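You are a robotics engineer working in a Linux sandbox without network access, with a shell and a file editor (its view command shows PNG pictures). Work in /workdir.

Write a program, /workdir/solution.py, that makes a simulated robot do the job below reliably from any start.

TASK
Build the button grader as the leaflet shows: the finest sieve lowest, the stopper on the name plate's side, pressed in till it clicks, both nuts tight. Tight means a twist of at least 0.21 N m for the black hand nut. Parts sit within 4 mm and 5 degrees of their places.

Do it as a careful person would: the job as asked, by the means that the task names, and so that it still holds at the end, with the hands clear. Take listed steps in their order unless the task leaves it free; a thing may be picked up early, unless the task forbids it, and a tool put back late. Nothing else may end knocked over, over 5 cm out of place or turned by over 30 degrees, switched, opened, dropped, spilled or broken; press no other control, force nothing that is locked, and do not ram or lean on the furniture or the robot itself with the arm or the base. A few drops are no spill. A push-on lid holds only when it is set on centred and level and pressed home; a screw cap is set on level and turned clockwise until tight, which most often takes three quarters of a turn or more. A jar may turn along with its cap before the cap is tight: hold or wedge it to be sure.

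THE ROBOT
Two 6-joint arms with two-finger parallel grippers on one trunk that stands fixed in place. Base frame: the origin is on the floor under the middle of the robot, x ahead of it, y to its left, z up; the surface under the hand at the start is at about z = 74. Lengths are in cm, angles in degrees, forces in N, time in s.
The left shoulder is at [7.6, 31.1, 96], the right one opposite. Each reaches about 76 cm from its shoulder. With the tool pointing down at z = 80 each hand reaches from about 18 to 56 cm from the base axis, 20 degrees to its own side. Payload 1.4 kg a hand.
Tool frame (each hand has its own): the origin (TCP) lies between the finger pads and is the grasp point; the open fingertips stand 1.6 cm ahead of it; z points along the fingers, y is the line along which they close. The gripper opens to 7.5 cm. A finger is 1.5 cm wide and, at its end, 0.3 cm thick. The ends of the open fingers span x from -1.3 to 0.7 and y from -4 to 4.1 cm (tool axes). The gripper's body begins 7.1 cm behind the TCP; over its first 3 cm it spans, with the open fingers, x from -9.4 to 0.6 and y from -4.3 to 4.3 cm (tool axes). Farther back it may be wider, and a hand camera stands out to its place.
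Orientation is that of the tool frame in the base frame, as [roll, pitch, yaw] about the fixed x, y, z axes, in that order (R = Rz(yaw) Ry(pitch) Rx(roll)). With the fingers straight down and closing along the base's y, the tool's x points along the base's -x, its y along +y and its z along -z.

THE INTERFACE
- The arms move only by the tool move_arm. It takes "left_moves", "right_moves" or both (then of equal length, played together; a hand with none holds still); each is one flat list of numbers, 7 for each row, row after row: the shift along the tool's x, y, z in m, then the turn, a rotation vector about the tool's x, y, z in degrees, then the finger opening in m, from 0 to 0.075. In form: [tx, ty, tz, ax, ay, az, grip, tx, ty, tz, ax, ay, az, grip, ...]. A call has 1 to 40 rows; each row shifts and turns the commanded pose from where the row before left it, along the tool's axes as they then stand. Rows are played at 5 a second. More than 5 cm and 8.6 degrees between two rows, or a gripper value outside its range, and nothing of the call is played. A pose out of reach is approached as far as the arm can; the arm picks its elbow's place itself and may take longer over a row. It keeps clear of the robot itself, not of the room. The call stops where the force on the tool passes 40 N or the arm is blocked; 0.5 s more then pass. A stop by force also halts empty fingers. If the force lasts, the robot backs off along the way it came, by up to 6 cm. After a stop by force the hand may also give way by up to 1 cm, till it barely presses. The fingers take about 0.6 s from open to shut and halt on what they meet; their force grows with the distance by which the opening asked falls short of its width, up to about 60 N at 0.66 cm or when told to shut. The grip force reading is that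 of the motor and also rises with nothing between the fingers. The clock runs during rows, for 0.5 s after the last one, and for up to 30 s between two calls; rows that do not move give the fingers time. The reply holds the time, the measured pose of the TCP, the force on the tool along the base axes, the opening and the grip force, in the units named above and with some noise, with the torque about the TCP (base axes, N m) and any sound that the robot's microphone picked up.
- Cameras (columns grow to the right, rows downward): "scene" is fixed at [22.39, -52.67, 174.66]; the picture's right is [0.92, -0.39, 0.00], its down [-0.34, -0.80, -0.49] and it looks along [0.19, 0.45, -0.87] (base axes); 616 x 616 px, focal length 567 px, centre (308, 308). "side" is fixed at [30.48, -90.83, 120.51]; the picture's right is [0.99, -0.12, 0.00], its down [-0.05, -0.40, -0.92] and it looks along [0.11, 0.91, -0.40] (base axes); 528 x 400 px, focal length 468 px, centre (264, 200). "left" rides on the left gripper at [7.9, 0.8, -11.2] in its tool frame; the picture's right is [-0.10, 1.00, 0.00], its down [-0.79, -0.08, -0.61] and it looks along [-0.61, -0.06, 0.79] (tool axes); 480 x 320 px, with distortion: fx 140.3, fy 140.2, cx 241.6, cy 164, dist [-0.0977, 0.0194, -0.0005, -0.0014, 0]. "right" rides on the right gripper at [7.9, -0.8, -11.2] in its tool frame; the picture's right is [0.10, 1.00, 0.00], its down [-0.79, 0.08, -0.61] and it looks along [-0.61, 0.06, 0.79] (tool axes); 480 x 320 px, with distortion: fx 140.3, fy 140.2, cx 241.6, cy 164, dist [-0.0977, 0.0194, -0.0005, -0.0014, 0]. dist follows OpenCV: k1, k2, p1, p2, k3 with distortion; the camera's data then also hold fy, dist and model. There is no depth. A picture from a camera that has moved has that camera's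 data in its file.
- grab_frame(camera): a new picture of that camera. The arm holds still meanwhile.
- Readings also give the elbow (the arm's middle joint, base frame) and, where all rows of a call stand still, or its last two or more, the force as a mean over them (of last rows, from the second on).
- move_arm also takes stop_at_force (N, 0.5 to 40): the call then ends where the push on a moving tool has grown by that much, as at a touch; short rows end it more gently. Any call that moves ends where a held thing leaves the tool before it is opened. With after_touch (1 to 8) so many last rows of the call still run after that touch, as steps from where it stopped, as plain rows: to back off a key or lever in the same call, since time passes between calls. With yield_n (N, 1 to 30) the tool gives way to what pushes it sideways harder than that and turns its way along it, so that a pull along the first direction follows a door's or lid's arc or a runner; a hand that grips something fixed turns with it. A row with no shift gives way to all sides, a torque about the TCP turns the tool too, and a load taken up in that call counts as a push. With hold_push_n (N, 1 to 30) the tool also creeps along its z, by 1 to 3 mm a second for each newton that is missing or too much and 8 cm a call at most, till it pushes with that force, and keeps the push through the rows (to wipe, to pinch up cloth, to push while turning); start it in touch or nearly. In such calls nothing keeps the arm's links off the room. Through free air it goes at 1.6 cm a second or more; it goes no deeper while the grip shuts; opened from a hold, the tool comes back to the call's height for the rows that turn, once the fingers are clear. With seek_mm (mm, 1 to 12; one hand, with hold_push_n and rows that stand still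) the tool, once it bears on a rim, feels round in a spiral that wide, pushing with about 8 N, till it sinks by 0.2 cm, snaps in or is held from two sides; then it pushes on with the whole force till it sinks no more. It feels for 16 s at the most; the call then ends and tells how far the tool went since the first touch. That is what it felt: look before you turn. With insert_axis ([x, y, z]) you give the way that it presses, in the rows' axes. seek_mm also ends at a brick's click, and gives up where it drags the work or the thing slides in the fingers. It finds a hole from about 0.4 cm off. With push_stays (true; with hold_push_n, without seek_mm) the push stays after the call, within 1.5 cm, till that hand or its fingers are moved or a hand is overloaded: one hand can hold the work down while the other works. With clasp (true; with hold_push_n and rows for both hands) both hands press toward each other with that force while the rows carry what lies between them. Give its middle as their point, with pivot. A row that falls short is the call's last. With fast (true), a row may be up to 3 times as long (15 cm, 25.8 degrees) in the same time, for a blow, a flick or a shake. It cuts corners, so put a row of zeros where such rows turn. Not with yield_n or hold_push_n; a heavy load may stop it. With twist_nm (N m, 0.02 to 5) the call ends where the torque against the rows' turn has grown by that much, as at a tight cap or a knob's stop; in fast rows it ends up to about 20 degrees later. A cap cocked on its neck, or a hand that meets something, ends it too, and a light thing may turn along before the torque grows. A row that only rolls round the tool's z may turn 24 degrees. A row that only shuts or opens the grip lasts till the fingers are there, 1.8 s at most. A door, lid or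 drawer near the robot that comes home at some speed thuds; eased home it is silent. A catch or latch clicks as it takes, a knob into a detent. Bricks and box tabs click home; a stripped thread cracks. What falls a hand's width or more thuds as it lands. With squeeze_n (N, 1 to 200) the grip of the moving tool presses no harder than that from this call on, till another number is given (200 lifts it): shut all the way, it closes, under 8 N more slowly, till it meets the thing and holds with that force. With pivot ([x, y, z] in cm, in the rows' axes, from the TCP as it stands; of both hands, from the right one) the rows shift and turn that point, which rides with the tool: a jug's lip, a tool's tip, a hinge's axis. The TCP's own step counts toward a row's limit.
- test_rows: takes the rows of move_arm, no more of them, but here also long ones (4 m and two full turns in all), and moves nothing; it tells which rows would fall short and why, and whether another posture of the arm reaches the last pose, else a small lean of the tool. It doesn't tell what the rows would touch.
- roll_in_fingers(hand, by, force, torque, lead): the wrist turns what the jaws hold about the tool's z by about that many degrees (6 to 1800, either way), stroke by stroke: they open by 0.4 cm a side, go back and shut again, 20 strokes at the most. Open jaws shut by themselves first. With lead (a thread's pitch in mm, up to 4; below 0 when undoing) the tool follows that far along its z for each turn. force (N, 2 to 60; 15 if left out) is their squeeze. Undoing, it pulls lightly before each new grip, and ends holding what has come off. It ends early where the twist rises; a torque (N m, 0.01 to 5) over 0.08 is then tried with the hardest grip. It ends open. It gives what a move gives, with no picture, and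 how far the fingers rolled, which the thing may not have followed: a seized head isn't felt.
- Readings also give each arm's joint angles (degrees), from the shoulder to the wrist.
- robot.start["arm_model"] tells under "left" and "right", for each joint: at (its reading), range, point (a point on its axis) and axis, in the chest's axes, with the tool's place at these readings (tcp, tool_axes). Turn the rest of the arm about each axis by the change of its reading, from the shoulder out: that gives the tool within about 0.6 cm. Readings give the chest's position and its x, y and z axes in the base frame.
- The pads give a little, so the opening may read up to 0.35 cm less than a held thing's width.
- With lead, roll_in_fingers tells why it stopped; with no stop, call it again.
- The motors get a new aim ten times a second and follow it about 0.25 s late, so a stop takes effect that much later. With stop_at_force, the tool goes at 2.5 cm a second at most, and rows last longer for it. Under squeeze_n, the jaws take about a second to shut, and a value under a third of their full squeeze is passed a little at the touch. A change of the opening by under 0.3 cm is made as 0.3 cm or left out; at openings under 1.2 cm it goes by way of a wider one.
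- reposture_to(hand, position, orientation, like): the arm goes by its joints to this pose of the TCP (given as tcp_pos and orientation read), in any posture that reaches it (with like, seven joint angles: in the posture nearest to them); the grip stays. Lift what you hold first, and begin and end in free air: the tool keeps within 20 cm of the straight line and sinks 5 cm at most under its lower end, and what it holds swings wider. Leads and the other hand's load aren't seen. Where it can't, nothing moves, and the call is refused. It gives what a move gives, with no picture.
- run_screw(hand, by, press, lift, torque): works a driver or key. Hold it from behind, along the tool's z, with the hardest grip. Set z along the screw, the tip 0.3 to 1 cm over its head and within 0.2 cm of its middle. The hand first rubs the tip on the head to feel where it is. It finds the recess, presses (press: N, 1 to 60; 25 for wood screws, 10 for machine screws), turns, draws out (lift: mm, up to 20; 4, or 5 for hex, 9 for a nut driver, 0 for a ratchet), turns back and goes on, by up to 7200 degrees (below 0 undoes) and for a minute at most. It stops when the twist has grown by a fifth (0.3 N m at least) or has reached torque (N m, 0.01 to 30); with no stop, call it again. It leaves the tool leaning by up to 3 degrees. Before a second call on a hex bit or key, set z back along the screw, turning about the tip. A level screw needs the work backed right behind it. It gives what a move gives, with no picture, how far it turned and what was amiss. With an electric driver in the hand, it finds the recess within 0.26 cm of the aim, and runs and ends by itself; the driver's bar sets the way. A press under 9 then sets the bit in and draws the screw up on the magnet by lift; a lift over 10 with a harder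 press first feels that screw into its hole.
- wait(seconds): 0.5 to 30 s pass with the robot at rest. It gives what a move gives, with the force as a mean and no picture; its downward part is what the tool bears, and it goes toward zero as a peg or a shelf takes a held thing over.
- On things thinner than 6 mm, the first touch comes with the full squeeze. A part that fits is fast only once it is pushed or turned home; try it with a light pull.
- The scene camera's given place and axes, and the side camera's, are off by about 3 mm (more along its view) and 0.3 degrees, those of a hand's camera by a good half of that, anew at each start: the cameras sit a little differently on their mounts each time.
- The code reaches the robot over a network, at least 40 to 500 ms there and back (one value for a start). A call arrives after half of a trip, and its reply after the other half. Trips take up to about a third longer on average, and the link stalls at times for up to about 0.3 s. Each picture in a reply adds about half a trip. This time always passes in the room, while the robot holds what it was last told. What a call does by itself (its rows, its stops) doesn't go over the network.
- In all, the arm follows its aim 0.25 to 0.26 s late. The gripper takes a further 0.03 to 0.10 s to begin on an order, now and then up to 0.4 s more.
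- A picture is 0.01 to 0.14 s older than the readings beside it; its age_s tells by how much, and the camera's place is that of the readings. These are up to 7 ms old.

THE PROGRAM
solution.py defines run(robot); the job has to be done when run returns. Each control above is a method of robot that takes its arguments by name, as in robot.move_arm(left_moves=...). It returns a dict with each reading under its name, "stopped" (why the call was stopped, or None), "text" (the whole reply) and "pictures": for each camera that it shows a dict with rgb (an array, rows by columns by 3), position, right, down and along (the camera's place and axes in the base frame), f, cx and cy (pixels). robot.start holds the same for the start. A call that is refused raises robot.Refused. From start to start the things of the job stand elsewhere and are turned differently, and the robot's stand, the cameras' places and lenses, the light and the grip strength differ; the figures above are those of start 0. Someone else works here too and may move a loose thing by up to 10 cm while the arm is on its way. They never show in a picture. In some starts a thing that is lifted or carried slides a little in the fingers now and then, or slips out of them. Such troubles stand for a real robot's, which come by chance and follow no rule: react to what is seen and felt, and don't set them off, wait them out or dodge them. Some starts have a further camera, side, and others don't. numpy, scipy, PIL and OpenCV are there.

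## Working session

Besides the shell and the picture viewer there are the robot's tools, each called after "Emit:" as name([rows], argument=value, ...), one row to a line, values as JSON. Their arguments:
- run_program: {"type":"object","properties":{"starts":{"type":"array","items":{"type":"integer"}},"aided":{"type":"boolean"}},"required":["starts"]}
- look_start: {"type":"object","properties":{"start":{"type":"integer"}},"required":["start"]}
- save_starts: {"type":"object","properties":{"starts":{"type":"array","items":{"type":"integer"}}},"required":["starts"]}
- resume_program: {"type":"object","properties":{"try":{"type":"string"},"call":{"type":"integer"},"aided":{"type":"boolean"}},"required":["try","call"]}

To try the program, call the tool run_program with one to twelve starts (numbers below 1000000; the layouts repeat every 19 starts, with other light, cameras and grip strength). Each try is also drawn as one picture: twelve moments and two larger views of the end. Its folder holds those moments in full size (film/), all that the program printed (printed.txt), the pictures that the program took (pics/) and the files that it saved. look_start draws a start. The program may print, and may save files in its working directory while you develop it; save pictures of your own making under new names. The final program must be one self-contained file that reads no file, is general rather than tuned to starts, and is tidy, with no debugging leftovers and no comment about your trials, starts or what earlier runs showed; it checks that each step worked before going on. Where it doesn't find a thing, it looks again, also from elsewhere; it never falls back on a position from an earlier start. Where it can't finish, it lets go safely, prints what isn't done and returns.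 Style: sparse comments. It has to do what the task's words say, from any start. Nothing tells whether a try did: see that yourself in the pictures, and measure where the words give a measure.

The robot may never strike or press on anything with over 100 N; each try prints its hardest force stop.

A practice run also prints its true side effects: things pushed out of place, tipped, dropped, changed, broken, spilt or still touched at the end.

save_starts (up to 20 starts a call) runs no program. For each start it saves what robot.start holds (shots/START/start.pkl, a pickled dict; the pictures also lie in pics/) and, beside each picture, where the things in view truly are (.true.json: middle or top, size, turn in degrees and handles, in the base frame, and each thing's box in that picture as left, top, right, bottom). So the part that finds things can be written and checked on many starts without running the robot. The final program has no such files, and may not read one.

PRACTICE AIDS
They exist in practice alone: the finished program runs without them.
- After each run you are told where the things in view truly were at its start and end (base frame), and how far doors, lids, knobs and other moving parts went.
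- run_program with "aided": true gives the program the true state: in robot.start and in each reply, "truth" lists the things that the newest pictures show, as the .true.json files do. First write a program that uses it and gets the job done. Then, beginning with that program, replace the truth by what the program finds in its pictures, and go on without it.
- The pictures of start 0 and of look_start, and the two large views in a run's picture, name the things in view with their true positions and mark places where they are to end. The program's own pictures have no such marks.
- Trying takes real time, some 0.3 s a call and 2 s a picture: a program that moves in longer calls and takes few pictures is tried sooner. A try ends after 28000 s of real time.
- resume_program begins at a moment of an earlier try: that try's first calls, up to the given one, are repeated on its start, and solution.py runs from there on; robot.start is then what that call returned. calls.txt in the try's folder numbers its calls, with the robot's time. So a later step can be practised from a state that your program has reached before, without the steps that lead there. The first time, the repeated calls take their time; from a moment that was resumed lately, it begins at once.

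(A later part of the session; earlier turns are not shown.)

```bash
cd /workdir; cat src/j_parts.py
```

```text
# ---------------------------------------------------------------- picking and placing

SEATS = [(kind, pose((0, 0, 3.3 + PITCH * k))) for k, kind in enumerate(TRAYS)] \
    + [("lid", pose((0, 0, 18.3))), ("stopper", pose((0, HOLE_Y, 18.85))), ("bar", pose((0, 0, ROD_SHOULDER)))] \
    + [(kind, pose((s * ROD_X, 0, z))) for kind, z in (("buffer", 22.7), ("nut", 23.7)) for s in (1, -1)]
# Heights over its seat: where a part that is out of line is stopped, and below which it has surely entered.
ENTRY = dict(dict.fromkeys(NESTING, (0.5, 0.25)), stopper=(0.8, 0.6), bar=(3.2, 2.85), buffer=(2.0, 1.65), nut=(1.0, 0.84))
# Offsets along the hand camera's line of sight, where it judges worst.
TRIALS = (0, 0, 0.3, -0.3, 0.55, -0.55)
HOVER = 4.5
CORNERS = np.array([(1, 1), (1, -1), (-1, 1), (-1, -1)])
# How a held thing may give in the fingers, along and about the tool's axes.
SLIDE = np.array([0.1, 0.03, 0.1, 0.3, 1.5, 0.3])
Move = collections.namedtuple("Move", "cost arm pick place")


def spread(thing, shift, lean, turn, height=None):
    return np.array([shift, shift, shift if height is None else height, lean, lean, turn * (thing.shape.radius > 3)])


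def seen(support, least=0.3):
    wanted, got = support
    return got > least * wanted + 1


def gap_under(thing, G):
    """How far the highest part of a thing is over its place."""
    off = inv(G) @ thing.W
    return off[2, 3] + np.abs(off[2, :2]) @ thing.shape.high[:2] * (thing.shape.radius > 3)


def tipped(corner, offset, height, lean):
    """A tray or lid over its seat with one corner of its foot lowest, and shifted toward that corner."""
    pivot, axis = np.r_[4.8 * corner, 0], unit(np.cross(UP, np.r_[corner, 0]))
    return pose(pivot + np.r_[offset * corner, height], rot(lean * axis)) @ pose(-pivot)


def cheapest(options):
    return min((entry[0] for entry in options.values()), default=np.inf)


def best_move(picks, places):
    moves = [Move(picks[key][0] + places[key][0], key[0], picks[key][1], places[key][1]) for key in picks if key in places]
    return min(moves, key=lambda move: move.cost, default=Move(np.inf, None, None, None))


class Handler(Mover):
    def __init__(self, robot):
        super().__init__(robot)
        self.base, self.built, self.came_from = None, [], None

    @property
    def loose(self):
        return [thing for thing in self.world.things if thing.parent is None and thing is not self.base]

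    @property
    def stack(self):
        return [thing for thing in self.built if thing.kind in NESTING]

    def goal(self, kind, seat):
        """A part's seat, shifted toward the middle of the part that it nests in."""
        if not self.stack or kind not in NESTING + ("stopper",):
            return self.base.W @ seat
        T = self.stack[-1].T
        return self.base.W @ flat(*T[:2, 3], 0, 0.6 * yaw_of(T)) @ seat

    def options(self, kind, W, things, rise=HOVER, turning=False, skews=(0,)):
        """The ways in which either hand can hold a thing at W."""
        found = {}
        for arm in self.arms.values():
            planner = Planner(self.world, arm, things, False)
            costs = planner.stroke_costs(W, rise) if turning else planner.grasp_costs(kind, W, rise, skews)
            found.update({(arm, family): entry for family, entry in costs.items()})
        return found

    def pick_options(self, thing):
        found = self.options(thing.kind, thing.W, self.others(thing))
        if cheapest(found) > 7 and thing.shape.radius > 3:
            found = self.options(thing.kind, thing.W, self.others(thing), skews=(0, 12, -12, 24, -24))
        return found

    def seat_options(self, kind, G, things):
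        if kind == "stopper":
            things = [Body(thing.W, kind="handle") if thing.kind == "lid" else thing for thing in things]
        return self.options(kind, G, things, ENTRY[kind][0] + 1.0, kind == "nut")

    def others(self, thing):
        return [other for other in self.world.things if other is not thing]

    def spots(self, thing, things, count):
        """Free places on the table, most of them where both hands reach."""
        planner, random, found = Planner(self.world, self.arms["left"], things, False), np.random.default_rng(len(self.built)), []
        for attempt in range(1500):
            centre = thing.W[:2, 3] if attempt % 3 == 2 else (36, 0)
            W = flat(*random.normal(centre, np.array([7, 12]) * (1 + attempt / 500)), TABLE, random.uniform(0, 360))
            if 22 < W[0, 3] < 62 and planner.clear(thing.kind, W):
                found.append(W)
                if len(found) == count:
                    break
        return found

    def best_detour(self, thing, picks, places, later=(), keep_free=()):
        """The best place at which to set a thing down on its way, with the move that takes it there."""
        things, best = self.others(thing), (np.inf, None, None)
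        for k, W in enumerate(self.spots(thing, things + list(keep_free), 40)):
            here = self.options(thing.kind, W, things + list(later))
            first = best_move(picks, here)
            onward = best_move(here, places).cost if places else cheapest(here)
            cost = first.cost + min(onward, 40 + 0.3 * norm(W[:2, 3] - (36, 0)))
            if cost < best[0]:
                best = (cost, first, W)
            if k >= 12 and best[0] < cheapest(picks) + 12:
                break
        return best

    def sight(self, arm, thing, sigma, *cameras):
        """Measures a thing anew; returns its support."""
        self.belief.loosen(thing, sigma)
        return self.world.look(arm.name, *cameras)[1][thing]

    def forget(self, thing):
        if thing in self.built or thing is self.base and self.built:
            return
        self.world.things.remove(thing)
        if thing is not self.base:
            G = self.goal(*SEATS[len(self.built)])
            self.world.lost[thing.kind] = G if norm((G - thing.W)[:2, 3]) < 1.5 else thing.W

    def lose(self, thing, why):
        self.forget(thing)
        raise Trouble(f"the {thing.kind} {why}")

    def pick(self, thing, move):
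        """Takes a thing, whose axes are first renamed to suit the grasp at its goal."""
        arm, grasp, world = move.arm, move.place, self.world
        approach = askew(grasp.T, move.pick.skew)
        doubt = spread(thing, 0.15, 0.1, 0.6, 0.02) if on_table(thing.W) else spread(thing, 0.5, 2.5, 2.5)
        world.hang(thing, None, thing.W @ move.pick.T @ inv(grasp.T), doubt)
        self.rest(world.other(arm))
        world.views.clear()
        arm.failed.append(coordinates(thing.W @ approach))
        self.travel(arm, over(thing.W @ approach, HOVER), move.pick.opening)
        for height in (2.3, 0):
            support = self.sight(arm, thing, spread(thing, 0.05, 0, 0.2, 0), *["scene"] * (not on_table(thing.W)))
            if not seen(support) or height and on_table(thing.W) and world.has_rival(thing):
                self.lose(thing, "is not where it was")
            self.reach(arm, over(thing.W @ approach, height), 0.12 + 0.04 * height)
        self.grip(arm, 0, 6 if thing.kind == "buffer" else 200)
        if abs(arm.width - grasp.width) > 0.4:
            self.lose(thing, "was not gripped")
        thing.T = thing.W @ approach @ inv(grasp.T)
        self.sight(arm, thing, np.maximum(spread(thing, 0.15, 0.15, 1.8, 0.015) * (1 + abs(move.pick.skew) / 10), doubt))
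        arm.held, self.came_from = thing, thing.W
        world.hang(thing, arm.hand, thing.W, spread(thing, 0.06, 1.0, 0.7))
        arm.failed.pop()
        arm.unsettle(2)
        self.withdraw(arm, HOVER - 0.5)
        self.check_hold(arm)

    def check_hold(self, arm, *cameras, share=1.0):
        """Measures how the held thing lies in the fingers."""
        thing, world = arm.held, self.world
        if arm.width < 0.4:
            arm.held = None
            self.lose(thing, "has slipped out")
        if thing.shape.radius > 3:
            self.belief.loosen(thing, share * SLIDE, about=arm.hand)
        else:
            self.belief.loosen(thing, spread(thing, 0.04 * share ** 2, share, 0, 0.15 * share))
        views, support = world.look(arm.name, *cameras)
        if share == 1 and not seen(support[thing], 0.6):
            own, twin = Belief(), Body(thing.T, arm.hand, thing.kind)
            own.reset(twin, np.zeros(6))
            own.loosen(twin, 4 * SLIDE, about=arm.hand)
            wanted, got = own.fit(views, [twin], self.others(thing) + [twin, arm.hand], WIDE)[twin]
            if got > support[thing][1] + 0.2 * wanted:
                thing.T = twin.T
                self.belief.loosen(thing, 2 * SLIDE, about=arm.hand)
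                support = self.belief.fit(views, world.things, world.scene, NARROW)
        return support[thing]

    def carry(self, arm, G, height):
        self.travel(arm, raised(G, height) @ inv(arm.held.T))
        self.check_hold(arm, "scene")
        if not seen(self.world.support[self.base], 0.25):
            self.lose(self.base, "is not where it was")

    def let_go(self, arm, parent):
        thing, arm.held = arm.held, None
        self.world.hang(thing, parent, thing.W, spread(thing, 0.08, 0.6, 0.8))
        self.grip(arm, min(arm.width + 1.7, 7.5))
        arm.unsettle(2)

    def withdraw(self, arm, height=3.2):
        self.slide(arm, (over if arm.place[2] < SHELF_TOP else raised)(arm.hand.W, height), 0.5)

    def set_down(self, arm, W):
        thing = arm.held
        self.travel(arm, raised(W, 3) @ inv(thing.T))
        self.check_hold(arm, "scene")
        self.reach(arm, raised(W, 0.7) @ inv(thing.T), 0.25)
        self.slide(arm, raised(W, -0.15) @ inv(thing.T), 0.2, False)
        self.let_go(arm, None)
        self.world.hang(thing, None, flat(*thing.W[:2, 3], TABLE, yaw_of(thing.W)), spread(thing, 0.2, 0.1, 1.5, 0.02))
        self.withdraw(arm)
        if not seen(self.sight(arm, thing, np.zeros(6))):
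            self.lose(thing, "did not stay where it was set down")

    def plan_fetch(self, kind, seat, detours=0):
        """The cost of bringing a part to its seat, the part, the first move and, if it goes by the table, the place."""
        parts = [thing for thing in self.loose if thing.kind == kind]
        parts = [thing for thing in parts if not on_table(thing.W)] or parts
        places = self.seat_options(kind, self.goal(kind, seat), self.others(parts[0]))
        picks = {thing: self.pick_options(thing) for thing in parts}
        thing = min(parts, key=lambda part: (best_move(picks[part], places).cost, cheapest(picks[part])))
        move = best_move(picks[thing], places)
        if move.cost > cheapest(picks[thing]) + cheapest(places) + 5 + 4 * detours:
            cost, first, W = self.best_detour(thing, picks[thing], places)
            if cost + 3 < move.cost:
                return cost, thing, first, W
        return move.cost, thing, move, None

    def fetch(self, kind, seat, plan):
        for detours in range(1, 5):
            _, thing, move, W = plan
            if not move.arm:
                break
            self.pick(thing, move)
            if W is None:
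                return move.arm
            self.set_down(move.arm, W)
            plan = self.plan_fetch(kind, seat, detours)
        raise Trouble(f"found no way to bring the {kind} to its seat")

    def wiggle(self, arm, G, radius, turn, rows=24):
        """Leads the held thing round a place in a dying spiral."""
        k = np.arange(rows + 1)
        ways = np.c_[radius * np.cos(0.8 * k), radius * np.sin(0.8 * k), 0 * k, turn * np.sin(1.15 * k)] * (1 - k[:, None] / rows)
        self.play({arm: [arm.angles(G @ flat(*way) @ inv(arm.held.T)) for way in ways]}, False)

    def worst_offset(self, *more):
        return max([thing.T[:2, 3] for thing in self.stack] + list(more), key=norm)

    def centre(self, arm, seat, within=0.26):
        """Works the stack into line by its top part, which the hand holds."""
        for _ in range(3):
            worst = self.worst_offset((inv(self.base.W @ seat) @ arm.held.W)[:2, 3])
            if norm(worst) < within:
                break
            for share in (-0.06 * len(self.stack), 0.05):
                G = self.base.W @ flat(*share * np.clip(worst / 0.25, -1, 1), 0) @ seat
                way = unit((G - arm.held.W)[:3, 3] * (1, 1, 0))
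                for push in (0.5, 1.5, 3, 4.5, 6):
                    down = 0.7 + 8 * np.clip(gap_under(arm.held, G) - 0.1, 0, 0.3)
                    self.play({arm: [arm.angles(G @ inv(arm.held.T))] * 2}, False, push * way - down * UP)
                    if (G - arm.held.W)[:3, 3] @ way < 0.08:
                        break
            self.play({arm: [arm.linkage.q] * 2}, False)
            self.loosen_stack(0.15)
            self.check_hold(arm, "scene")

    def loosen_stack(self, shift):
        for thing in self.stack + [thing for thing in self.built if thing.kind == "stopper" and thing.parent is self.base]:
            self.belief.loosen(thing, spread(thing, shift, 0, 4 * shift, 0))

    def nest(self, arm, seat):
        """Dips one corner of a tray or lid into the opening, draws it against both walls, and lays it level."""
        thing = arm.held

        def aim(*tip):
            return self.goal(thing.kind, seat) @ tipped(corner, *tip) @ inv(thing.T)

        self.carry(arm, self.goal(thing.kind, seat), 2.0)
        G, tried = self.goal(thing.kind, seat), np.zeros(4)
        for _ in range(6):
            stages = [np.array([G @ tipped(corner, *tip) @ inv(thing.T) for corner in CORNERS])
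                      for tip in ((-0.3, 1.2, 4.5), (0.25, 0.1, 4.5))]
            costs = np.minimum(Planner(self.world, arm).pose_costs(arm.width, *stages), 30)
            k = np.argmin(costs + tried + 5 * CORNERS @ (inv(self.base.W) @ G)[:2, 3])
            corner, tried[k] = CORNERS[k], tried[k] + 3
            for _ in range(3):
                self.reach(arm, aim(-0.35, 1.1, 4.5))
                self.check_hold(arm, "scene", share=0.3)
                if arm.trim(aim(-0.35, 1.1, 4.5), EVEN)[1] < 0.25:
                    break
            self.slide(arm, aim(-0.35, 0.0, 4.5), 0.15, False)
            way = [aim(*tip) for tip in ((0.25, 0.0, 4.5), (0.25, -0.15, 2), (0.2, -0.25, 0), (0, -0.2, 0))]
            self.play({arm: arm.route(np.repeat(coordinates(np.array(way)), 2, 0), 0.15)}, False)
            for wiggled in (False, True):
                self.loosen_stack(0.05)
                self.check_hold(arm, "scene")
                if gap_under(thing, self.goal(thing.kind, seat)) < 0.3:
                    return self.centre(arm, seat)
                if not wiggled:
                    self.wiggle(arm, raised(self.goal(thing.kind, seat), -0.15), 0.4, 2.5)
            self.slide(arm, raised(arm.hand.W, 1.4), 0.3)
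        raise Trouble(f"the {thing.kind} would not go in")

    def enter(self, arm, seat):
        """Lines the held part up in free air and lowers it; where it lands on a rim, feels round and tries close by."""
        thing = arm.held
        blocked, entered = ENTRY[thing.kind]
        weights = (1, 1, 0.4, 0.05, 0.05, 0.16 if thing.kind == "bar" else 0.02)

        def aim(height):
            G = self.goal(thing.kind, seat)
            return shifted(G, trial * unit((G - arm.camera.W)[:3, 3] * (1, 1, 0)) + height * UP)

        self.carry(arm, self.goal(thing.kind, seat), blocked + 1.2)
        for k, trial in enumerate(TRIALS):
            for _ in range(4):
                self.reach(arm, aim(blocked + 0.5) @ inv(thing.T), 0.07, weights)
                self.check_hold(arm, *["scene"] * (k > 0), share=0.3)
                if arm.trim(aim(blocked + 0.5) @ inv(thing.T), weights)[1] < 0.12:
                    break
            q = arm.trim(aim(entered - 0.35) @ inv(thing.T), weights)[0]
            self.play({arm: np.linspace(arm.linkage.q, q, 5)[1:]}, False)
            for wiggled in (False, True):
                self.check_hold(arm, share=0.3)
                if gap_under(thing, self.goal(thing.kind, seat)) < entered:
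                    off = (self.goal(thing.kind, seat) - thing.W)[:3, 3] * (1, 1, 0)
                    thing.T = inv(arm.hand.W) @ shifted(thing.W, off * np.clip(1 - 0.1 / (norm(off) + 1e-6), 0, 1))
                    return
                if not wiggled:
                    self.wiggle(arm, aim(entered - 0.2), 0.3, 1.2)
            self.slide(arm, aim(blocked + 0.9) @ inv(thing.T), 0.3, False)
        raise Trouble(f"the {thing.kind} would not go in")

    def seated(self, thing, seat):
        G = self.goal(thing.kind, seat)
        off = inv(G) @ thing.W
        turned = thing.shape.radius > 3 and abs(yaw_of(off)) > 3
        return gap_under(thing, G) < (0.25 if thing.kind in NESTING else 0.55) and norm(off[:2, 3]) < 0.4 and not turned

    def sits(self, arm, thing, seat):
        """Checks a part that was let go, which may have dropped the last bit onto its seat."""
        wanted, got = support = self.sight(arm, thing, spread(thing, 0.03, 0.2, 0.2), "scene")
        if not self.seated(thing, seat):
            W = thing.W
            self.world.hang(thing, self.base, self.goal(thing.kind, seat), spread(thing, 0.2, 1, 1.5))
            support = self.sight(arm, thing, np.zeros(6), "scene")
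            if support[1] / (support[0] + 1) < got / (wanted + 1) - 0.02:
                self.world.hang(thing, self.base, W, spread(thing, 0.2, 1, 1.5))
        return seen(support, 0.1 if thing.kind == "buffer" else 0.3) and self.seated(thing, seat)
```

```bash
cd /workdir; cat src/l_job.py
```

```text
# ---------------------------------------------------------------- the job

THREAD = 0.125
TIGHT = 0.43


class Builder(Hauler):
    def __init__(self, robot):
        super().__init__(robot)
        self.clicked, self.finished, self.begun, self.setbacks = False, False, None, 0

    def press(self, arm, T):
        """Pushes down on the stopper ever harder, till it clicks."""
        q = arm.angles(T)
        for push in range(3, 37, 3):
            self.play({arm: [q] * 2}, False, -push * UP)
            self.clicked = "snap" in self.reply["text"] or "click" in self.reply["text"]
            if self.clicked:
                break
        self.play({arm: [q] * (push // 3 + 2)}, False)

    def press_held(self, arm, seat):
        thing = arm.held
        self.play({arm: [arm.angles(self.goal("stopper", seat) @ inv(thing.T))] * 3}, False, -3 * UP)
        self.check_hold(arm, share=0.3)
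        self.press(arm, self.goal("stopper", seat) @ inv(thing.T))
        self.loosen_stack(0.05)
        self.check_hold(arm, "scene", share=0.5)
        if self.clicked:
            self.centre(arm, seat)

    def press_with_tips(self, thing, seat):
        G = self.goal("stopper", seat)
        places = self.seat_options("stopper", G, self.others(thing))
        move = best_move(places, places)
        if not move.arm:
            raise Trouble("no hand reaches the stopper")
        self.rest(self.world.other(move.arm))
        self.travel(move.arm, raised(G @ move.place.T, 3.5), 0.8)
        self.sight(move.arm, thing, spread(thing, 0.05, 0.5, 0))
        self.reach(move.arm, raised(G @ move.place.T, 1.8))
        self.press(move.arm, raised(G @ move.place.T, 1.15))
        self.withdraw(move.arm)
        return move.arm

    def turn(self, arm, nut, grasp, start, end, step=7, sink=0.0, free=False, **options):
        angles = np.linspace(start, end, int(abs(end - start) / step) + 2)[1:]
        self.play({arm: [arm.angles(raised(nut.W, -sink) @ flat(0, 0, 0, a) @ grasp) for a in angles]}, free, **options)

    def start_nut(self, arm, seat):
        """Turns the nut that the hand holds on its rod as far as the wrist goes."""
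        nut, G = arm.held, self.goal("nut", seat)
        held = inv(nut.T)
        T = G @ flat(0, 0, gap_under(nut, G), yaw_of(inv(G) @ nut.W))
        for sweep in range(0, 120, 10):
            if slack(arm.angles(T @ flat(0, 0, 0, -sweep - 10) @ held)) < 3:
                break
        self.turn(arm, Body(T), held, 0, -sweep, 5, 0.25)

    def wind(self, arm, nut, grasp, at, end):
        """Turns on in small steps while the nut resists; returns the angle reached and whether the nut is tight."""
        twists = [0.3, 0.3]
        while at > end - 4 and max(twists[-3:]) > 0.2:
            self.turn(arm, nut, grasp, at, at - 3, 1.5)
            at -= 3
            twists.append(arm.torque[2])
            if np.mean(twists[-2:]) > TIGHT and len(twists) > 3:
                return at, True
        return at, False

    def run_down(self, nut, seat):
        """Screws a nut down stroke by stroke and tightens it."""
        G = self.goal("nut", seat)
        self.world.hang(nut, self.base, G @ flat(0, 0, gap_under(nut, G)), spread(nut, 0.03, 0.3, 0, 0.06))
        strokes = self.options("nut", nut.W, self.others(nut), 0.3, True)
        if not strokes:
            raise Trouble("no hand can turn the nut")
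        (arm, _), (_, grasp, sweep) = min(strokes.items(), key=lambda item: item[1][0])
        self.rest(self.world.other(arm))
        self.travel(arm, raised(nut.W @ grasp.T, 2), 4.4)
        for stroke in range(int(3600 / sweep)):
            if stroke % 4 == 0:
                self.belief.loosen(self.base, spread(self.base, 0.03, 0, 0.15, 0))
                if not seen(self.sight(arm, nut, spread(nut, 0, 0, 0, 0.04))):
                    self.lose(nut, "is not on its rod")
            self.reach(arm, nut.W @ grasp.T, 0.22)
            arm.grip = 0
            self.turn(arm, nut, grasp.T, 0, -sweep, sink=0.1, twist_nm=0.25)
            at, tight = float(np.clip(wrap(yaw_of(inv(nut.W) @ arm.hand.W @ inv(grasp.T))), -sweep, 0)), False
            if self.reply["stopped"] or arm.torque[2] > 0.25:
                at, tight = self.wind(arm, nut, grasp.T, at, -sweep)
                self.turn(arm, nut, grasp.T, at, at + 2)
            nut.T = raised(nut.T, THREAD * at / 360)
            if tight:
                self.grip(arm, 4.4)
                self.withdraw(arm, 2)
                return arm
            arm.grip = 4.4
            self.turn(arm, nut, grasp.T, at, 0, free=True)
        raise Trouble("the nut did not come tight")

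    def put_in(self, kind, seat):
        plan = self.plan_fetch(kind, seat)
        if kind in TRAYS and on_table(plan[1].W) and (plan[0] > 12 or self.setbacks > 2):
            self.draw_near()
            plan = self.plan_fetch(kind, seat)
        arm = self.fetch(kind, seat, plan)
        thing = arm.held
        (self.nest if kind in NESTING else self.enter)(arm, seat)
        self.begun = thing
        if kind == "nut":
            self.start_nut(arm, seat)
        elif kind == "stopper":
            self.press_held(arm, seat)
        elif kind in ("bar", "buffer"):
            self.play({arm: arm.route([coordinates(raised(self.goal(kind, seat), -0.1) @ inv(thing.T))], 0.3)}, False, -2 * UP)
            self.play({arm: [arm.linkage.q]}, False)
            self.check_hold(arm, share=0.5)
        self.let_go(arm, self.base)
        self.withdraw(arm)
        return arm

    def install(self, kind, seat):
        """Puts the next part in, or goes on with one that is already there, and checks it."""
        arm = self.arms["left"] if self.begun else self.put_in(kind, seat)
        thing = self.begun
        if kind == "nut":
            arm = self.run_down(thing, seat)
        elif kind == "stopper" and not self.clicked:
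            arm = self.press_with_tips(thing, seat)
        sits = self.sits(arm, thing, seat)
        if not (self.clicked if kind == "stopper" else sits):
            if kind != "nut":
                self.begun = None
                self.world.hang(thing, None, thing.W, spread(thing, 0.1, 1, 1))
            raise Trouble(f"the {kind} does not sit in its place")
        self.begun = None
        self.built.append(thing)

    def true_up(self):
        """Looks whether the stack has crept, and works it back into line by the stopper."""
        stopper, seat = self.world.all("stopper")[0], dict(SEATS)["stopper"]
        places = self.seat_options("stopper", stopper.W, self.others(stopper))
        move = best_move(places, places)
        if not move.arm:
            raise Trouble("no hand reaches the stopper")
        arm, grasp = move.arm, move.place
        self.rest(self.world.other(arm))
        self.travel(arm, raised(stopper.W @ grasp.T, 1.8), grasp.opening)
        for attempt in range(4):
            self.loosen_stack(0.15)
            self.world.look(arm.name, "scene")
            if norm(self.worst_offset()) < (0.2, 0.24, 0.28, 0.36)[attempt]:
                return
            if attempt < 3:
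                self.reach(arm, stopper.W @ grasp.T, 0.12)
                self.grip(arm, 0)
                if abs(arm.width - grasp.width) > 0.4:
                    raise Trouble("the stopper was not gripped")
                arm.held = stopper
                self.world.hang(stopper, arm.hand, stopper.W, spread(stopper, 0.12, 0.3, 0, 0.04))
                self.loosen_stack(0.1)
                self.check_hold(arm, "scene", share=0.3)
                self.centre(arm, seat, 0.18)
                self.let_go(arm, self.base)
                self.withdraw(arm, 1.8)
        raise Trouble("the stack stands out of line")

    def find(self, kind):
        """Looks for all missing things, and for one of this kind from ever more places."""
        world = self.world

        def found():
            return any(thing not in self.built for thing in world.all(kind))

        if len(world.things) < sum(KIT.values()):
            world.look("scene", *HANDS)
            world.search(KIT, 8, 1.4)
        lookouts = [(arm, mirrored(arm, place)) for place in SURVEY for arm in self.arms.values()]
        lookouts.sort(key=lambda entry: norm(entry[1][:2] + (8, 0) - world.lost.get(kind, flat(40, 0, 0))[:2, 3]))
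        for k, (arm, place) in enumerate(lookouts):
            if found():
                return
            with contextlib.suppress(NoWay):
                self.rest(world.other(arm))
                self.travel(arm, tool_poses(place))
                world.look(arm.name, *["scene"] * (k % 3 == 2))
                world.search([kind], 12, max(1.3 - 0.1 * k, 1))
        if not found():
            raise Trouble(f"cannot find the {kind}")

    def put_back(self, arm):
        thing = arm.held
        self.withdraw(arm, 4 if arm.place[2] > TABLE + 8 else 1)
        spots = self.spots(thing, self.others(thing), 60)
        T = np.reshape(spots, (-1, 4, 4)) @ inv(thing.T)
        costs = Planner(self.world, arm).pose_costs(arm.width + 1.7, T, over(T, 3))
        self.set_down(arm, spots[costs.argmin()] if np.isfinite(costs).any() else self.came_from)

    def recover(self):
        """Empties the hands and draws them back; what slipped out of them is looked for anew."""
        for arm in self.arms.values():
            if arm.held and arm.width < 0.4:
                self.forget(arm.held)
                arm.held = None
            if arm.held in self.built + [self.begun] and arm.held:
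                self.let_go(arm, self.base)
            elif arm.held:
                self.put_back(arm)
            elif arm.grip == 0:
                self.grip(arm, min(arm.width + 2, 7.5))
        for arm in self.arms.values():
            if norm(arm.place - mirrored(arm, REST)) > 6:
                self.withdraw(arm, 3 if self.setbacks < 3 else 1)
                self.world.look(arm.name)
                self.rest(arm)

    def step(self):
        if len(self.built) == len(SEATS):
            self.true_up()
            self.finished = True
            return
        kind, seat = SEATS[len(self.built)]
        if not self.world.all("base"):
            self.find("base")
        self.base = self.world.all("base")[0]
        self.find(kind)
        if self.begun not in self.world.things:
            self.begun = None
        for thing in self.loose:
            if thing.kind == kind and not self.begun and self.seated(thing, raised(seat, 0.3 * (kind == "nut"))):
                self.begun = thing
                self.world.hang(thing, self.base, thing.W, spread(thing, 0.2, 1, 1.5))
        if kind == "lid" and not self.begun:
            self.draw_near()
        self.install(kind, seat)

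    def build(self):
        self.survey()
        while not self.finished:
            try:
                if self.setbacks:
                    self.recover()
                self.step()
                self.setbacks = 0
            except Trouble as trouble:
                print("Setback:", trouble)
                self.setbacks += 1
                if self.setbacks > 5:
                    raise
        for arm in self.arms.values():
            self.rest(arm)

    def give_up(self, why):
        print("Stopped:", why)
        left = [kind for kind, _ in SEATS[len(self.built):]]
        print("Not done:", "fitting " + ", ".join(left) if left else "the last check of the stack")
        for _ in range(3):
            with contextlib.suppress(Trouble, self.robot.Refused):
                return self.recover()


def run(robot):
    builder = Builder(robot)
    try:
        builder.build()
        print("The button grader is built.")
    except Exception as why:
        builder.give_up(why)
```

```bash
cd /workdir; cat src/a_head.py src/b_kin.py src/c_model.py
```

```text
"""Builds the button grader: pan, five sieves, lid, stopper, cross bar, buffers and nuts."""
import collections
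import contextlib
import copy
import functools
import itertools

import cv2
import numpy as np
from scipy import fft
from scipy.sparse.csgraph import dijkstra
from scipy.spatial import ConvexHull
from scipy.spatial.transform import Rotation

TABLE = 74.0
UP = np.array([0.0, 0.0, 1.0])
HANDS = ("left", "right")


class Trouble(Exception):
    """A step did not work out."""


class NoWay(Trouble):
    """No clear path was found."""


# ---------------------------------------------------------------- poses (cm, degrees)

def rot(vector):
    return cv2.Rodrigues(np.radians(np.asarray(vector, float)))[0]


def rotvec(R):
    return Rotation.from_matrix(R).as_rotvec(degrees=True)


def pose(p=(0, 0, 0), R=None):
    T = np.eye(4)
    T[:3, 3] = p
    if R is not None:
        T[:3, :3] = R
    return T


def flat(x, y, z, yaw=0.0):
    return pose((x, y, z), rot((0, 0, yaw)))


def inv(T):
    return pose(-T[:3, :3].T @ T[:3, 3], T[:3, :3].T)


def apply(T, P):
    return np.asarray(P, float) @ T[:3, :3].T + T[:3, 3]


def twist(x):
    return pose(x[:3], rot(x[3:]))


def untwist(T):
    return np.r_[T[:3, 3], rotvec(T[:3, :3])]


def shifted(T, d):
    return pose(d) @ T


def raised(T, height):
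    return shifted(T, (0, 0, height))


def yaw_of(T):
    return np.degrees(np.arctan2(T[1, 0], T[0, 0]))


def lean_of(T):
    return np.degrees(np.arccos(np.clip(T[2, 2], -1, 1)))


def wrap(angle, period=360.0):
    return (angle + period / 2) % period - period / 2


def norm(v):
    return np.linalg.norm(v, axis=-1)


def unit(v):
    return v / np.maximum(norm(v), 1e-9)[..., None]


def tool_poses(c):
    """From x, y, z, heading, tilt and side lean: fingers down, the camera behind them, tips swung forward by tilt."""
    c = np.asarray(c, float)
    T = np.zeros(c.shape[:-1] + (4, 4)) + np.eye(4)
    R = Rotation.from_euler("ZYX", (c[..., 3:] * (1, -1, 1)).reshape(-1, 3), degrees=True).as_matrix()
    T[..., :3, :3], T[..., :3, 3] = R.reshape(c.shape[:-1] + (3, 3)) * (-1, 1, -1), c[..., :3]
    return T


def coordinates(T):
    angles = Rotation.from_matrix(T[..., :3, :3].reshape(-1, 3, 3) * (-1, 1, -1)).as_euler("ZYX", degrees=True)
    return np.concatenate([T[..., :3, 3], angles.reshape(T.shape[:-2] + (3,)) * (1, -1, 1)], -1)


# ---------------------------------------------------------------- arm geometry

LINKS = ((0, 0, 0), (2, 0, 0), (0, 0, 26.4), (24.5, 0, 6), (7.4, 0, 0), (0, 0, 0))
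AXES = (2, 1, 1, 1, 2, 0)
FLANGE = pose((16.63, 0, -4.4), np.array([[0, 0, 1.0], [0, 1, 0], [-1, 0, 0]]))
LOWEST = np.array([-100, -60, 30, -86, -80, -116.0])
HIGHEST = np.array([100, 105, 165, 86, 80, 116.0])
MASSES = ((1, (0, 0, 13), 1.2), (2, (12, 0, 5), 1.0), (3, (4, 0, 2), 0.45), (4, (2, 0, 0), 0.4), (5, (8, 0, -0.5), 0.7))


def link_frames(q):
    """Frames of the six links and the tool, from the shoulder, for any array of joint angles."""
    a = np.radians(q - np.array([0, 0, 90, 0, 0, 0]))
    T, frames = np.eye(4), []
    for j, (offset, axis) in enumerate(zip(LINKS, AXES)):
        M = np.zeros(a.shape[:-1] + (4, 4)) + pose(offset)
        u, v = (axis + 1) % 3, (axis + 2) % 3
        M[..., u, u] = M[..., v, v] = np.cos(a[..., j])
        M[..., v, u] = np.sin(a[..., j])
        M[..., u, v] = -M[..., v, u]
        T = T @ M
        frames.append(T)
    return frames + [T @ FLANGE]


def joint_angles(T):
    """Inverse of link_frames; a pose out of reach gives a straight elbow."""
    F = T @ inv(FLANGE)
    w = F[..., :3, 3]
    turn = np.arctan2(w[..., 1], w[..., 0])
    c, s = np.cos(turn)[..., None], np.sin(turn)[..., None]
    out, across, up = c * F[..., 0, :3] + s * F[..., 1, :3], c * F[..., 1, :3] - s * F[..., 0, :3], F[..., 2, :3]
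    pitch = np.arctan2(-up[..., 0], out[..., 0])
    r = norm(w[..., :2]) - 2 - 7.4 * np.cos(pitch)
    h = w[..., 2] + 7.4 * np.sin(pitch)
    upper, fore = 26.4, np.hypot(24.5, 6)
    bend = np.arccos(np.clip((r * r + h * h - upper ** 2 - fore ** 2) / (2 * upper * fore), -1, 1))
    shoulder = np.arctan2(r, h) - np.arctan2(fore * np.sin(bend), upper + fore * np.cos(bend))
    elbow = bend + np.arctan2(6, 24.5)
    return np.degrees(np.stack([turn, shoulder, elbow, pitch + np.pi / 2 - shoulder - elbow,
                                np.arcsin(np.clip(across[..., 0], -1, 1)),
                                np.arctan2(-across[..., 2], across[..., 1])], -1))


def gravity_torques(q):
    frames = link_frames(q)
    torque = np.zeros(q.shape)
    for link, centre, mass in MASSES:
        P = frames[link][..., :3, :] @ np.r_[centre, 1]
        for j in range(1, min(link, 4) + 1):
            lever, axis = P - frames[j][..., :3, 3], frames[j][..., :3, AXES[j]]
            torque[..., j] += 0.0981 * mass * (lever[..., 0] * axis[..., 1] - lever[..., 1] * axis[..., 0])
    return torque


# ---------------------------------------------------------------- shapes of the things

# Lightness, redness and blueness against the table's: of a top face, then of a side face.
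PAINTS = dict(
    table=(0, 0, 0, 0, 0, 0), white=(0.18, -0.08, 0.25, -0.26, -0.05, 0.17),
    red=(-0.52, 0.72, -0.32, -1.05, 0.9, -0.5), yellow=(-0.13, 0.09, -0.85, -0.92, 0.17, -1.4),
    green=(-0.51, -0.55, 0.09, -1.05, -0.66, 0.03), blue=(-0.46, -0.36, 1.05, -1.06, -0.47, 1.25),
    black=(-0.85, -0.06, 0.24, -1.4, -0.04, 0.17), mesh=(-0.3, -0.07, 0.23, -0.6, -0.04, 0.1),
    floor=(-0.4, -0.1, 0.29, -0.6, -0.05, 0.15), walnut=(-0.7, 0.25, -0.24, -1.12, 0.26, -0.38),
    pine=(-0.17, 0.12, -0.29, -0.5, 0.13, -0.33), handle=(-0.63, 0.3, -0.4, -1.2, 0.34, -0.6),
    frame=(-0.25, -0.06, 0.27, -0.7, 0.03, 0.1), rod=(-0.3, -0.05, 0.17, -0.48, 0.04, -0.02),
    bar=(0.1, -0.1, 0.32, -0.29, -0.02, 0.08), hole=(-0.7, -0.03, 0.1, -0.7, -0.03, 0.1),
    rubber=(-0.25, -0.09, 0.29, -0.68, -0.03, 0.1), orange=(-0.39, 0.64, -0.7, -0.97, 0.7, -0.95),
    brass=(-0.3, 0.08, -0.55, -0.7, 0.15, -0.8), plate=(-0.3, 0.02, -0.03, -0.3, 0.02, -0.03),
    nut=(-0.85, -0.04, 0.13, -1.3, -0.02, 0.08), robot=(-1.0, -0.05, 0.2, -1.2, -0.05, 0.2))
PAINT = {name: k for k, name in enumerate(PAINTS)}
TOP_TONE, SIDE_TONE = np.split(np.array(list(PAINTS.values())), 2, 1)
SHINY = np.isin(list(PAINTS), ("mesh", "frame", "rod", "bar", "hole", "brass", "plate"))
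TONE_SPREAD = np.c_[0.27 + 0.15 * SHINY, (0.05, 0.07) + 0.25 * np.abs(TOP_TONE[:, 1:]) + (0.03, 0.1) * np.abs(TOP_TONE[:, :1])]
TONE_SPREAD[PAINT["nut"]] = (0.42, 0.1, 0.25)

TRAYS = ("white", "red", "yellow", "green", "blue", "black")
NESTING = TRAYS + ("lid",)
KIT = dict(dict.fromkeys(TRAYS[1:] + ("base", "white", "lid", "bar", "stopper"), 1), nut=2, buffer=2)
ROD_X, ROD_SHOULDER, ROD_TOP = 9.2, 21.5, 24.7
PITCH, DECK, HOLE_Y = 2.5, 3.2, -3.0


def box(x, y, heights, paint, at=(0, 0)):
    return np.array([[-x, -y], [x, -y], [x, y], [-x, y]], float) + at, heights, paint


def disc(r, heights, paint, at=(0, 0)):
    a = np.arange(24) * np.pi / 12
    return np.c_[np.cos(a), np.sin(a)] * r * 1.005 + at, heights, paint


def walls(heights, paint):
    return [box(5.69, 0.4, heights, paint, (0, s * 5.29)) for s in (1, -1)] + \
           [box(0.4, 5.69, heights, paint, (s * 5.29, 0)) for s in (1, -1)]


class Shape:
    """Convex solids for casting rays, and points along their edges."""

    def __init__(self, prisms=(), hulls=()):
        self.solids, corners, edges = [], [], []
        for outline, (low, high), paint in prisms:
            following = np.roll(outline, -1, 0)
            along = unit(following - outline)
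            normal = np.c_[along[:, 1], -along[:, 0], 0 * along[:, 0]]
            offsets = np.r_[(normal[:, :2] * outline).sum(1), high, -low]
            self.solids.append((np.vstack([normal, UP, -UP]), offsets, PAINT[paint]))
            for j, (a, b) in enumerate(zip(outline, following)):
                corners += [(*a, low), (*a, high)]
                edges.append((np.r_[a, high], np.r_[b, high], normal[j], UP))
                if high - low > 0.05:
                    edges.append((np.r_[a, low], np.r_[b, low], normal[j], -UP))
                    edges.append((np.r_[a, low], np.r_[a, high], normal[j], normal[j - 1]))
        for points in hulls:
            planes = np.unique(ConvexHull(points).equations.round(4), axis=0)
            self.solids.append((planes[:, :3], -planes[:, 3], PAINT["robot"]))
            corners += list(points)
        rows = []
        for a, b, one, other in edges:
            count = int(np.ceil(norm(b - a) / 0.3))
            rows += [np.r_[a + (b - a) * (j + 0.5) / count, (b - a) / count, one, other] for j in range(count)]
        self.points, self.steps, self.face_a, self.face_b = np.split(np.reshape(rows, (-1, 12)), 4, 1)
        self.rank = np.arange(len(rows)) * 0.618034 % 1
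        self.low, self.high = np.min(corners, 0), np.max(corners, 0)
        self.middle = (self.low + self.high) / 2
        self.radius = norm(corners - self.middle).max()


def make_shapes():
    rods = [disc(r, heights, paint, (s * ROD_X, 0)) for s in (1, -1) for r, heights, paint in (
        (1.03, (DECK, 3.67), "frame"), (0.68, (DECK, ROD_SHOULDER), "rod"), (0.38, (ROD_SHOULDER, ROD_TOP), "rod"))]
    parts = {kind: walls((0.5, 3.0), kind) + [box(4.89, 4.89, (0, 0.85), "floor" if kind == "white" else "mesh")]
             for kind in TRAYS}
    parts.update(
        base=[box(11.47, 6.97, (0.35, DECK), "walnut"), box(5.55, 0.01, (0.76, 2.77), "plate", (0, -6.98))]
        + walls((DECK, 3.8), "frame") + rods,
        lid=[box(5.7, 5.7, (0.5, 1.35), "pine"), box(2.95, 1.04, (1.35, 3.0), "handle"),
             disc(1.2, (1.35, 1.36), "hole", (0, HOLE_Y))],
        bar=[box(10.79, 1.09, (0, 1.2), "bar")] + [disc(0.45, (1.2, 1.21), "hole", (s * ROD_X, 0)) for s in (1, -1)],
        buffer=[disc(1.08, (0, 1.0), "rubber"), disc(0.45, (1.0, 1.01), "hole")],
        nut=[disc(1.46, (0.6, 1.6), "nut"), disc(0.78, (1.6, 1.61), "brass"), disc(0.38, (1.6, 1.62), "nut")],
        stopper=[disc(1.48, (0.8, 2.02), "orange"), disc(1.07, (0, 0.8), "orange")])
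    return {kind: Shape(prisms) for kind, prisms in parts.items()}


SHAPES = make_shapes()

# Upright blocks that stand for the things as obstacles: x, half length, half width, rounding, bottom, top.
BLOCKS = dict({kind: [(0, 5.7, 5.7, 0, 0, 3.0)] for kind in TRAYS},
              base=[(0, 11.5, 7, 0, 0, 3.8)] + [(s * ROD_X, 0, 0, r, 0, top) for s in (1, -1)
                                                for r, top in ((0.7, ROD_SHOULDER), (0.4, ROD_TOP))],
              lid=[(0, 5.7, 5.7, 0, 0, 1.4), (0, 3, 1.05, 0, 0, 3.1)], bar=[(0, 10.8, 1.1, 0, 0, 1.2)],
              handle=[(0, 3, 1.05, 0, 0, 3.1)],
              buffer=[(0, 0, 0, 1.1, 0, 1.0)], nut=[(0, 0, 0, 1.5, 0, 1.6)], stopper=[(0, 0, 0, 1.5, 0, 2.2)])


@functools.lru_cache(None)
def gripper_shape(width):
    finger = ((0.8, -0.1, 1.7), (-1.4, -0.1, 1.7), (0.8, 0.4, 1.7), (-1.4, 0.4, 1.7), (0.9, -0.1, -7), (0.9, 2.4, -7),
              (0.9, 2.2, -5.2), (-9.4, -0.1, -5), (-9.4, 1.5, -5), (-9.4, -0.1, -7), (-9.4, 2, -7))
    return Shape(hulls=[[(x, s * (width / 2 + y), z) for x, y, z in finger] for s in (1, -1)] + [
        list(itertools.product((0.9, -9.4), (-4.6, 4.6), (-6.2, -10))),
        list(itertools.product((-1.2, -7.6), (-3.2, 3.2), (-10, -25)))])


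class Body:
    """A frame that hangs on another one, or on the room."""
    size = 6

    def __init__(self, T=None, parent=None, kind=None, shape=None):
        self.T = np.eye(4) if T is None else T
        self.parent, self.kind, self.shape = parent, kind, SHAPES.get(kind, shape)

    @property
    def W(self):
        return self.T if self.parent is None else self.parent.W @ self.T

    def chain(self):
        return [self] + (self.parent.chain() if self.parent else [])

    def motion(self):
        """Velocity at the room's origin and spin (radians) for a unit of each unknown."""
        W = self.W
        axes, spins = W[:3, :3].T, np.radians(W[:3, :3].T)
        return np.block([[axes, 0 * axes], [np.cross(W[:3, 3], spins), spins]]).T

    def nudge(self, x):
        self.T = self.T @ twist(x)


class Linkage(Body):
    """The joints of an arm: they stand off their readings and sag under weight."""
    size = 12

    def __init__(self, shoulder):
        super().__init__(parent=shoulder)
        self.error, self.q = np.r_[np.zeros(6), 0, 0.045, 0.048, 0.2, 0.93, 0], None

    def true_angles(self, q):
        return q + self.error[:6] + self.error[6:] * gravity_torques(q)

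    def read_angles(self, true):
        return true - self.error[:6] - self.error[6:] * gravity_torques(true - self.error[:6])

    def set(self, q):
        self.q = q
        self.frames = link_frames(self.true_angles(q))
        self.T = self.frames[-1]

    def motion(self):
        frames = self.parent.W @ np.array(self.frames[:6])
        spins = np.radians(frames[np.arange(6), :3, AXES])
        joints = np.c_[np.cross(frames[:, :3, 3], spins), spins].T
        return np.c_[joints, joints * gravity_torques(self.q)]

    def nudge(self, x):
        self.error = self.error + x
        self.set(self.q)
```

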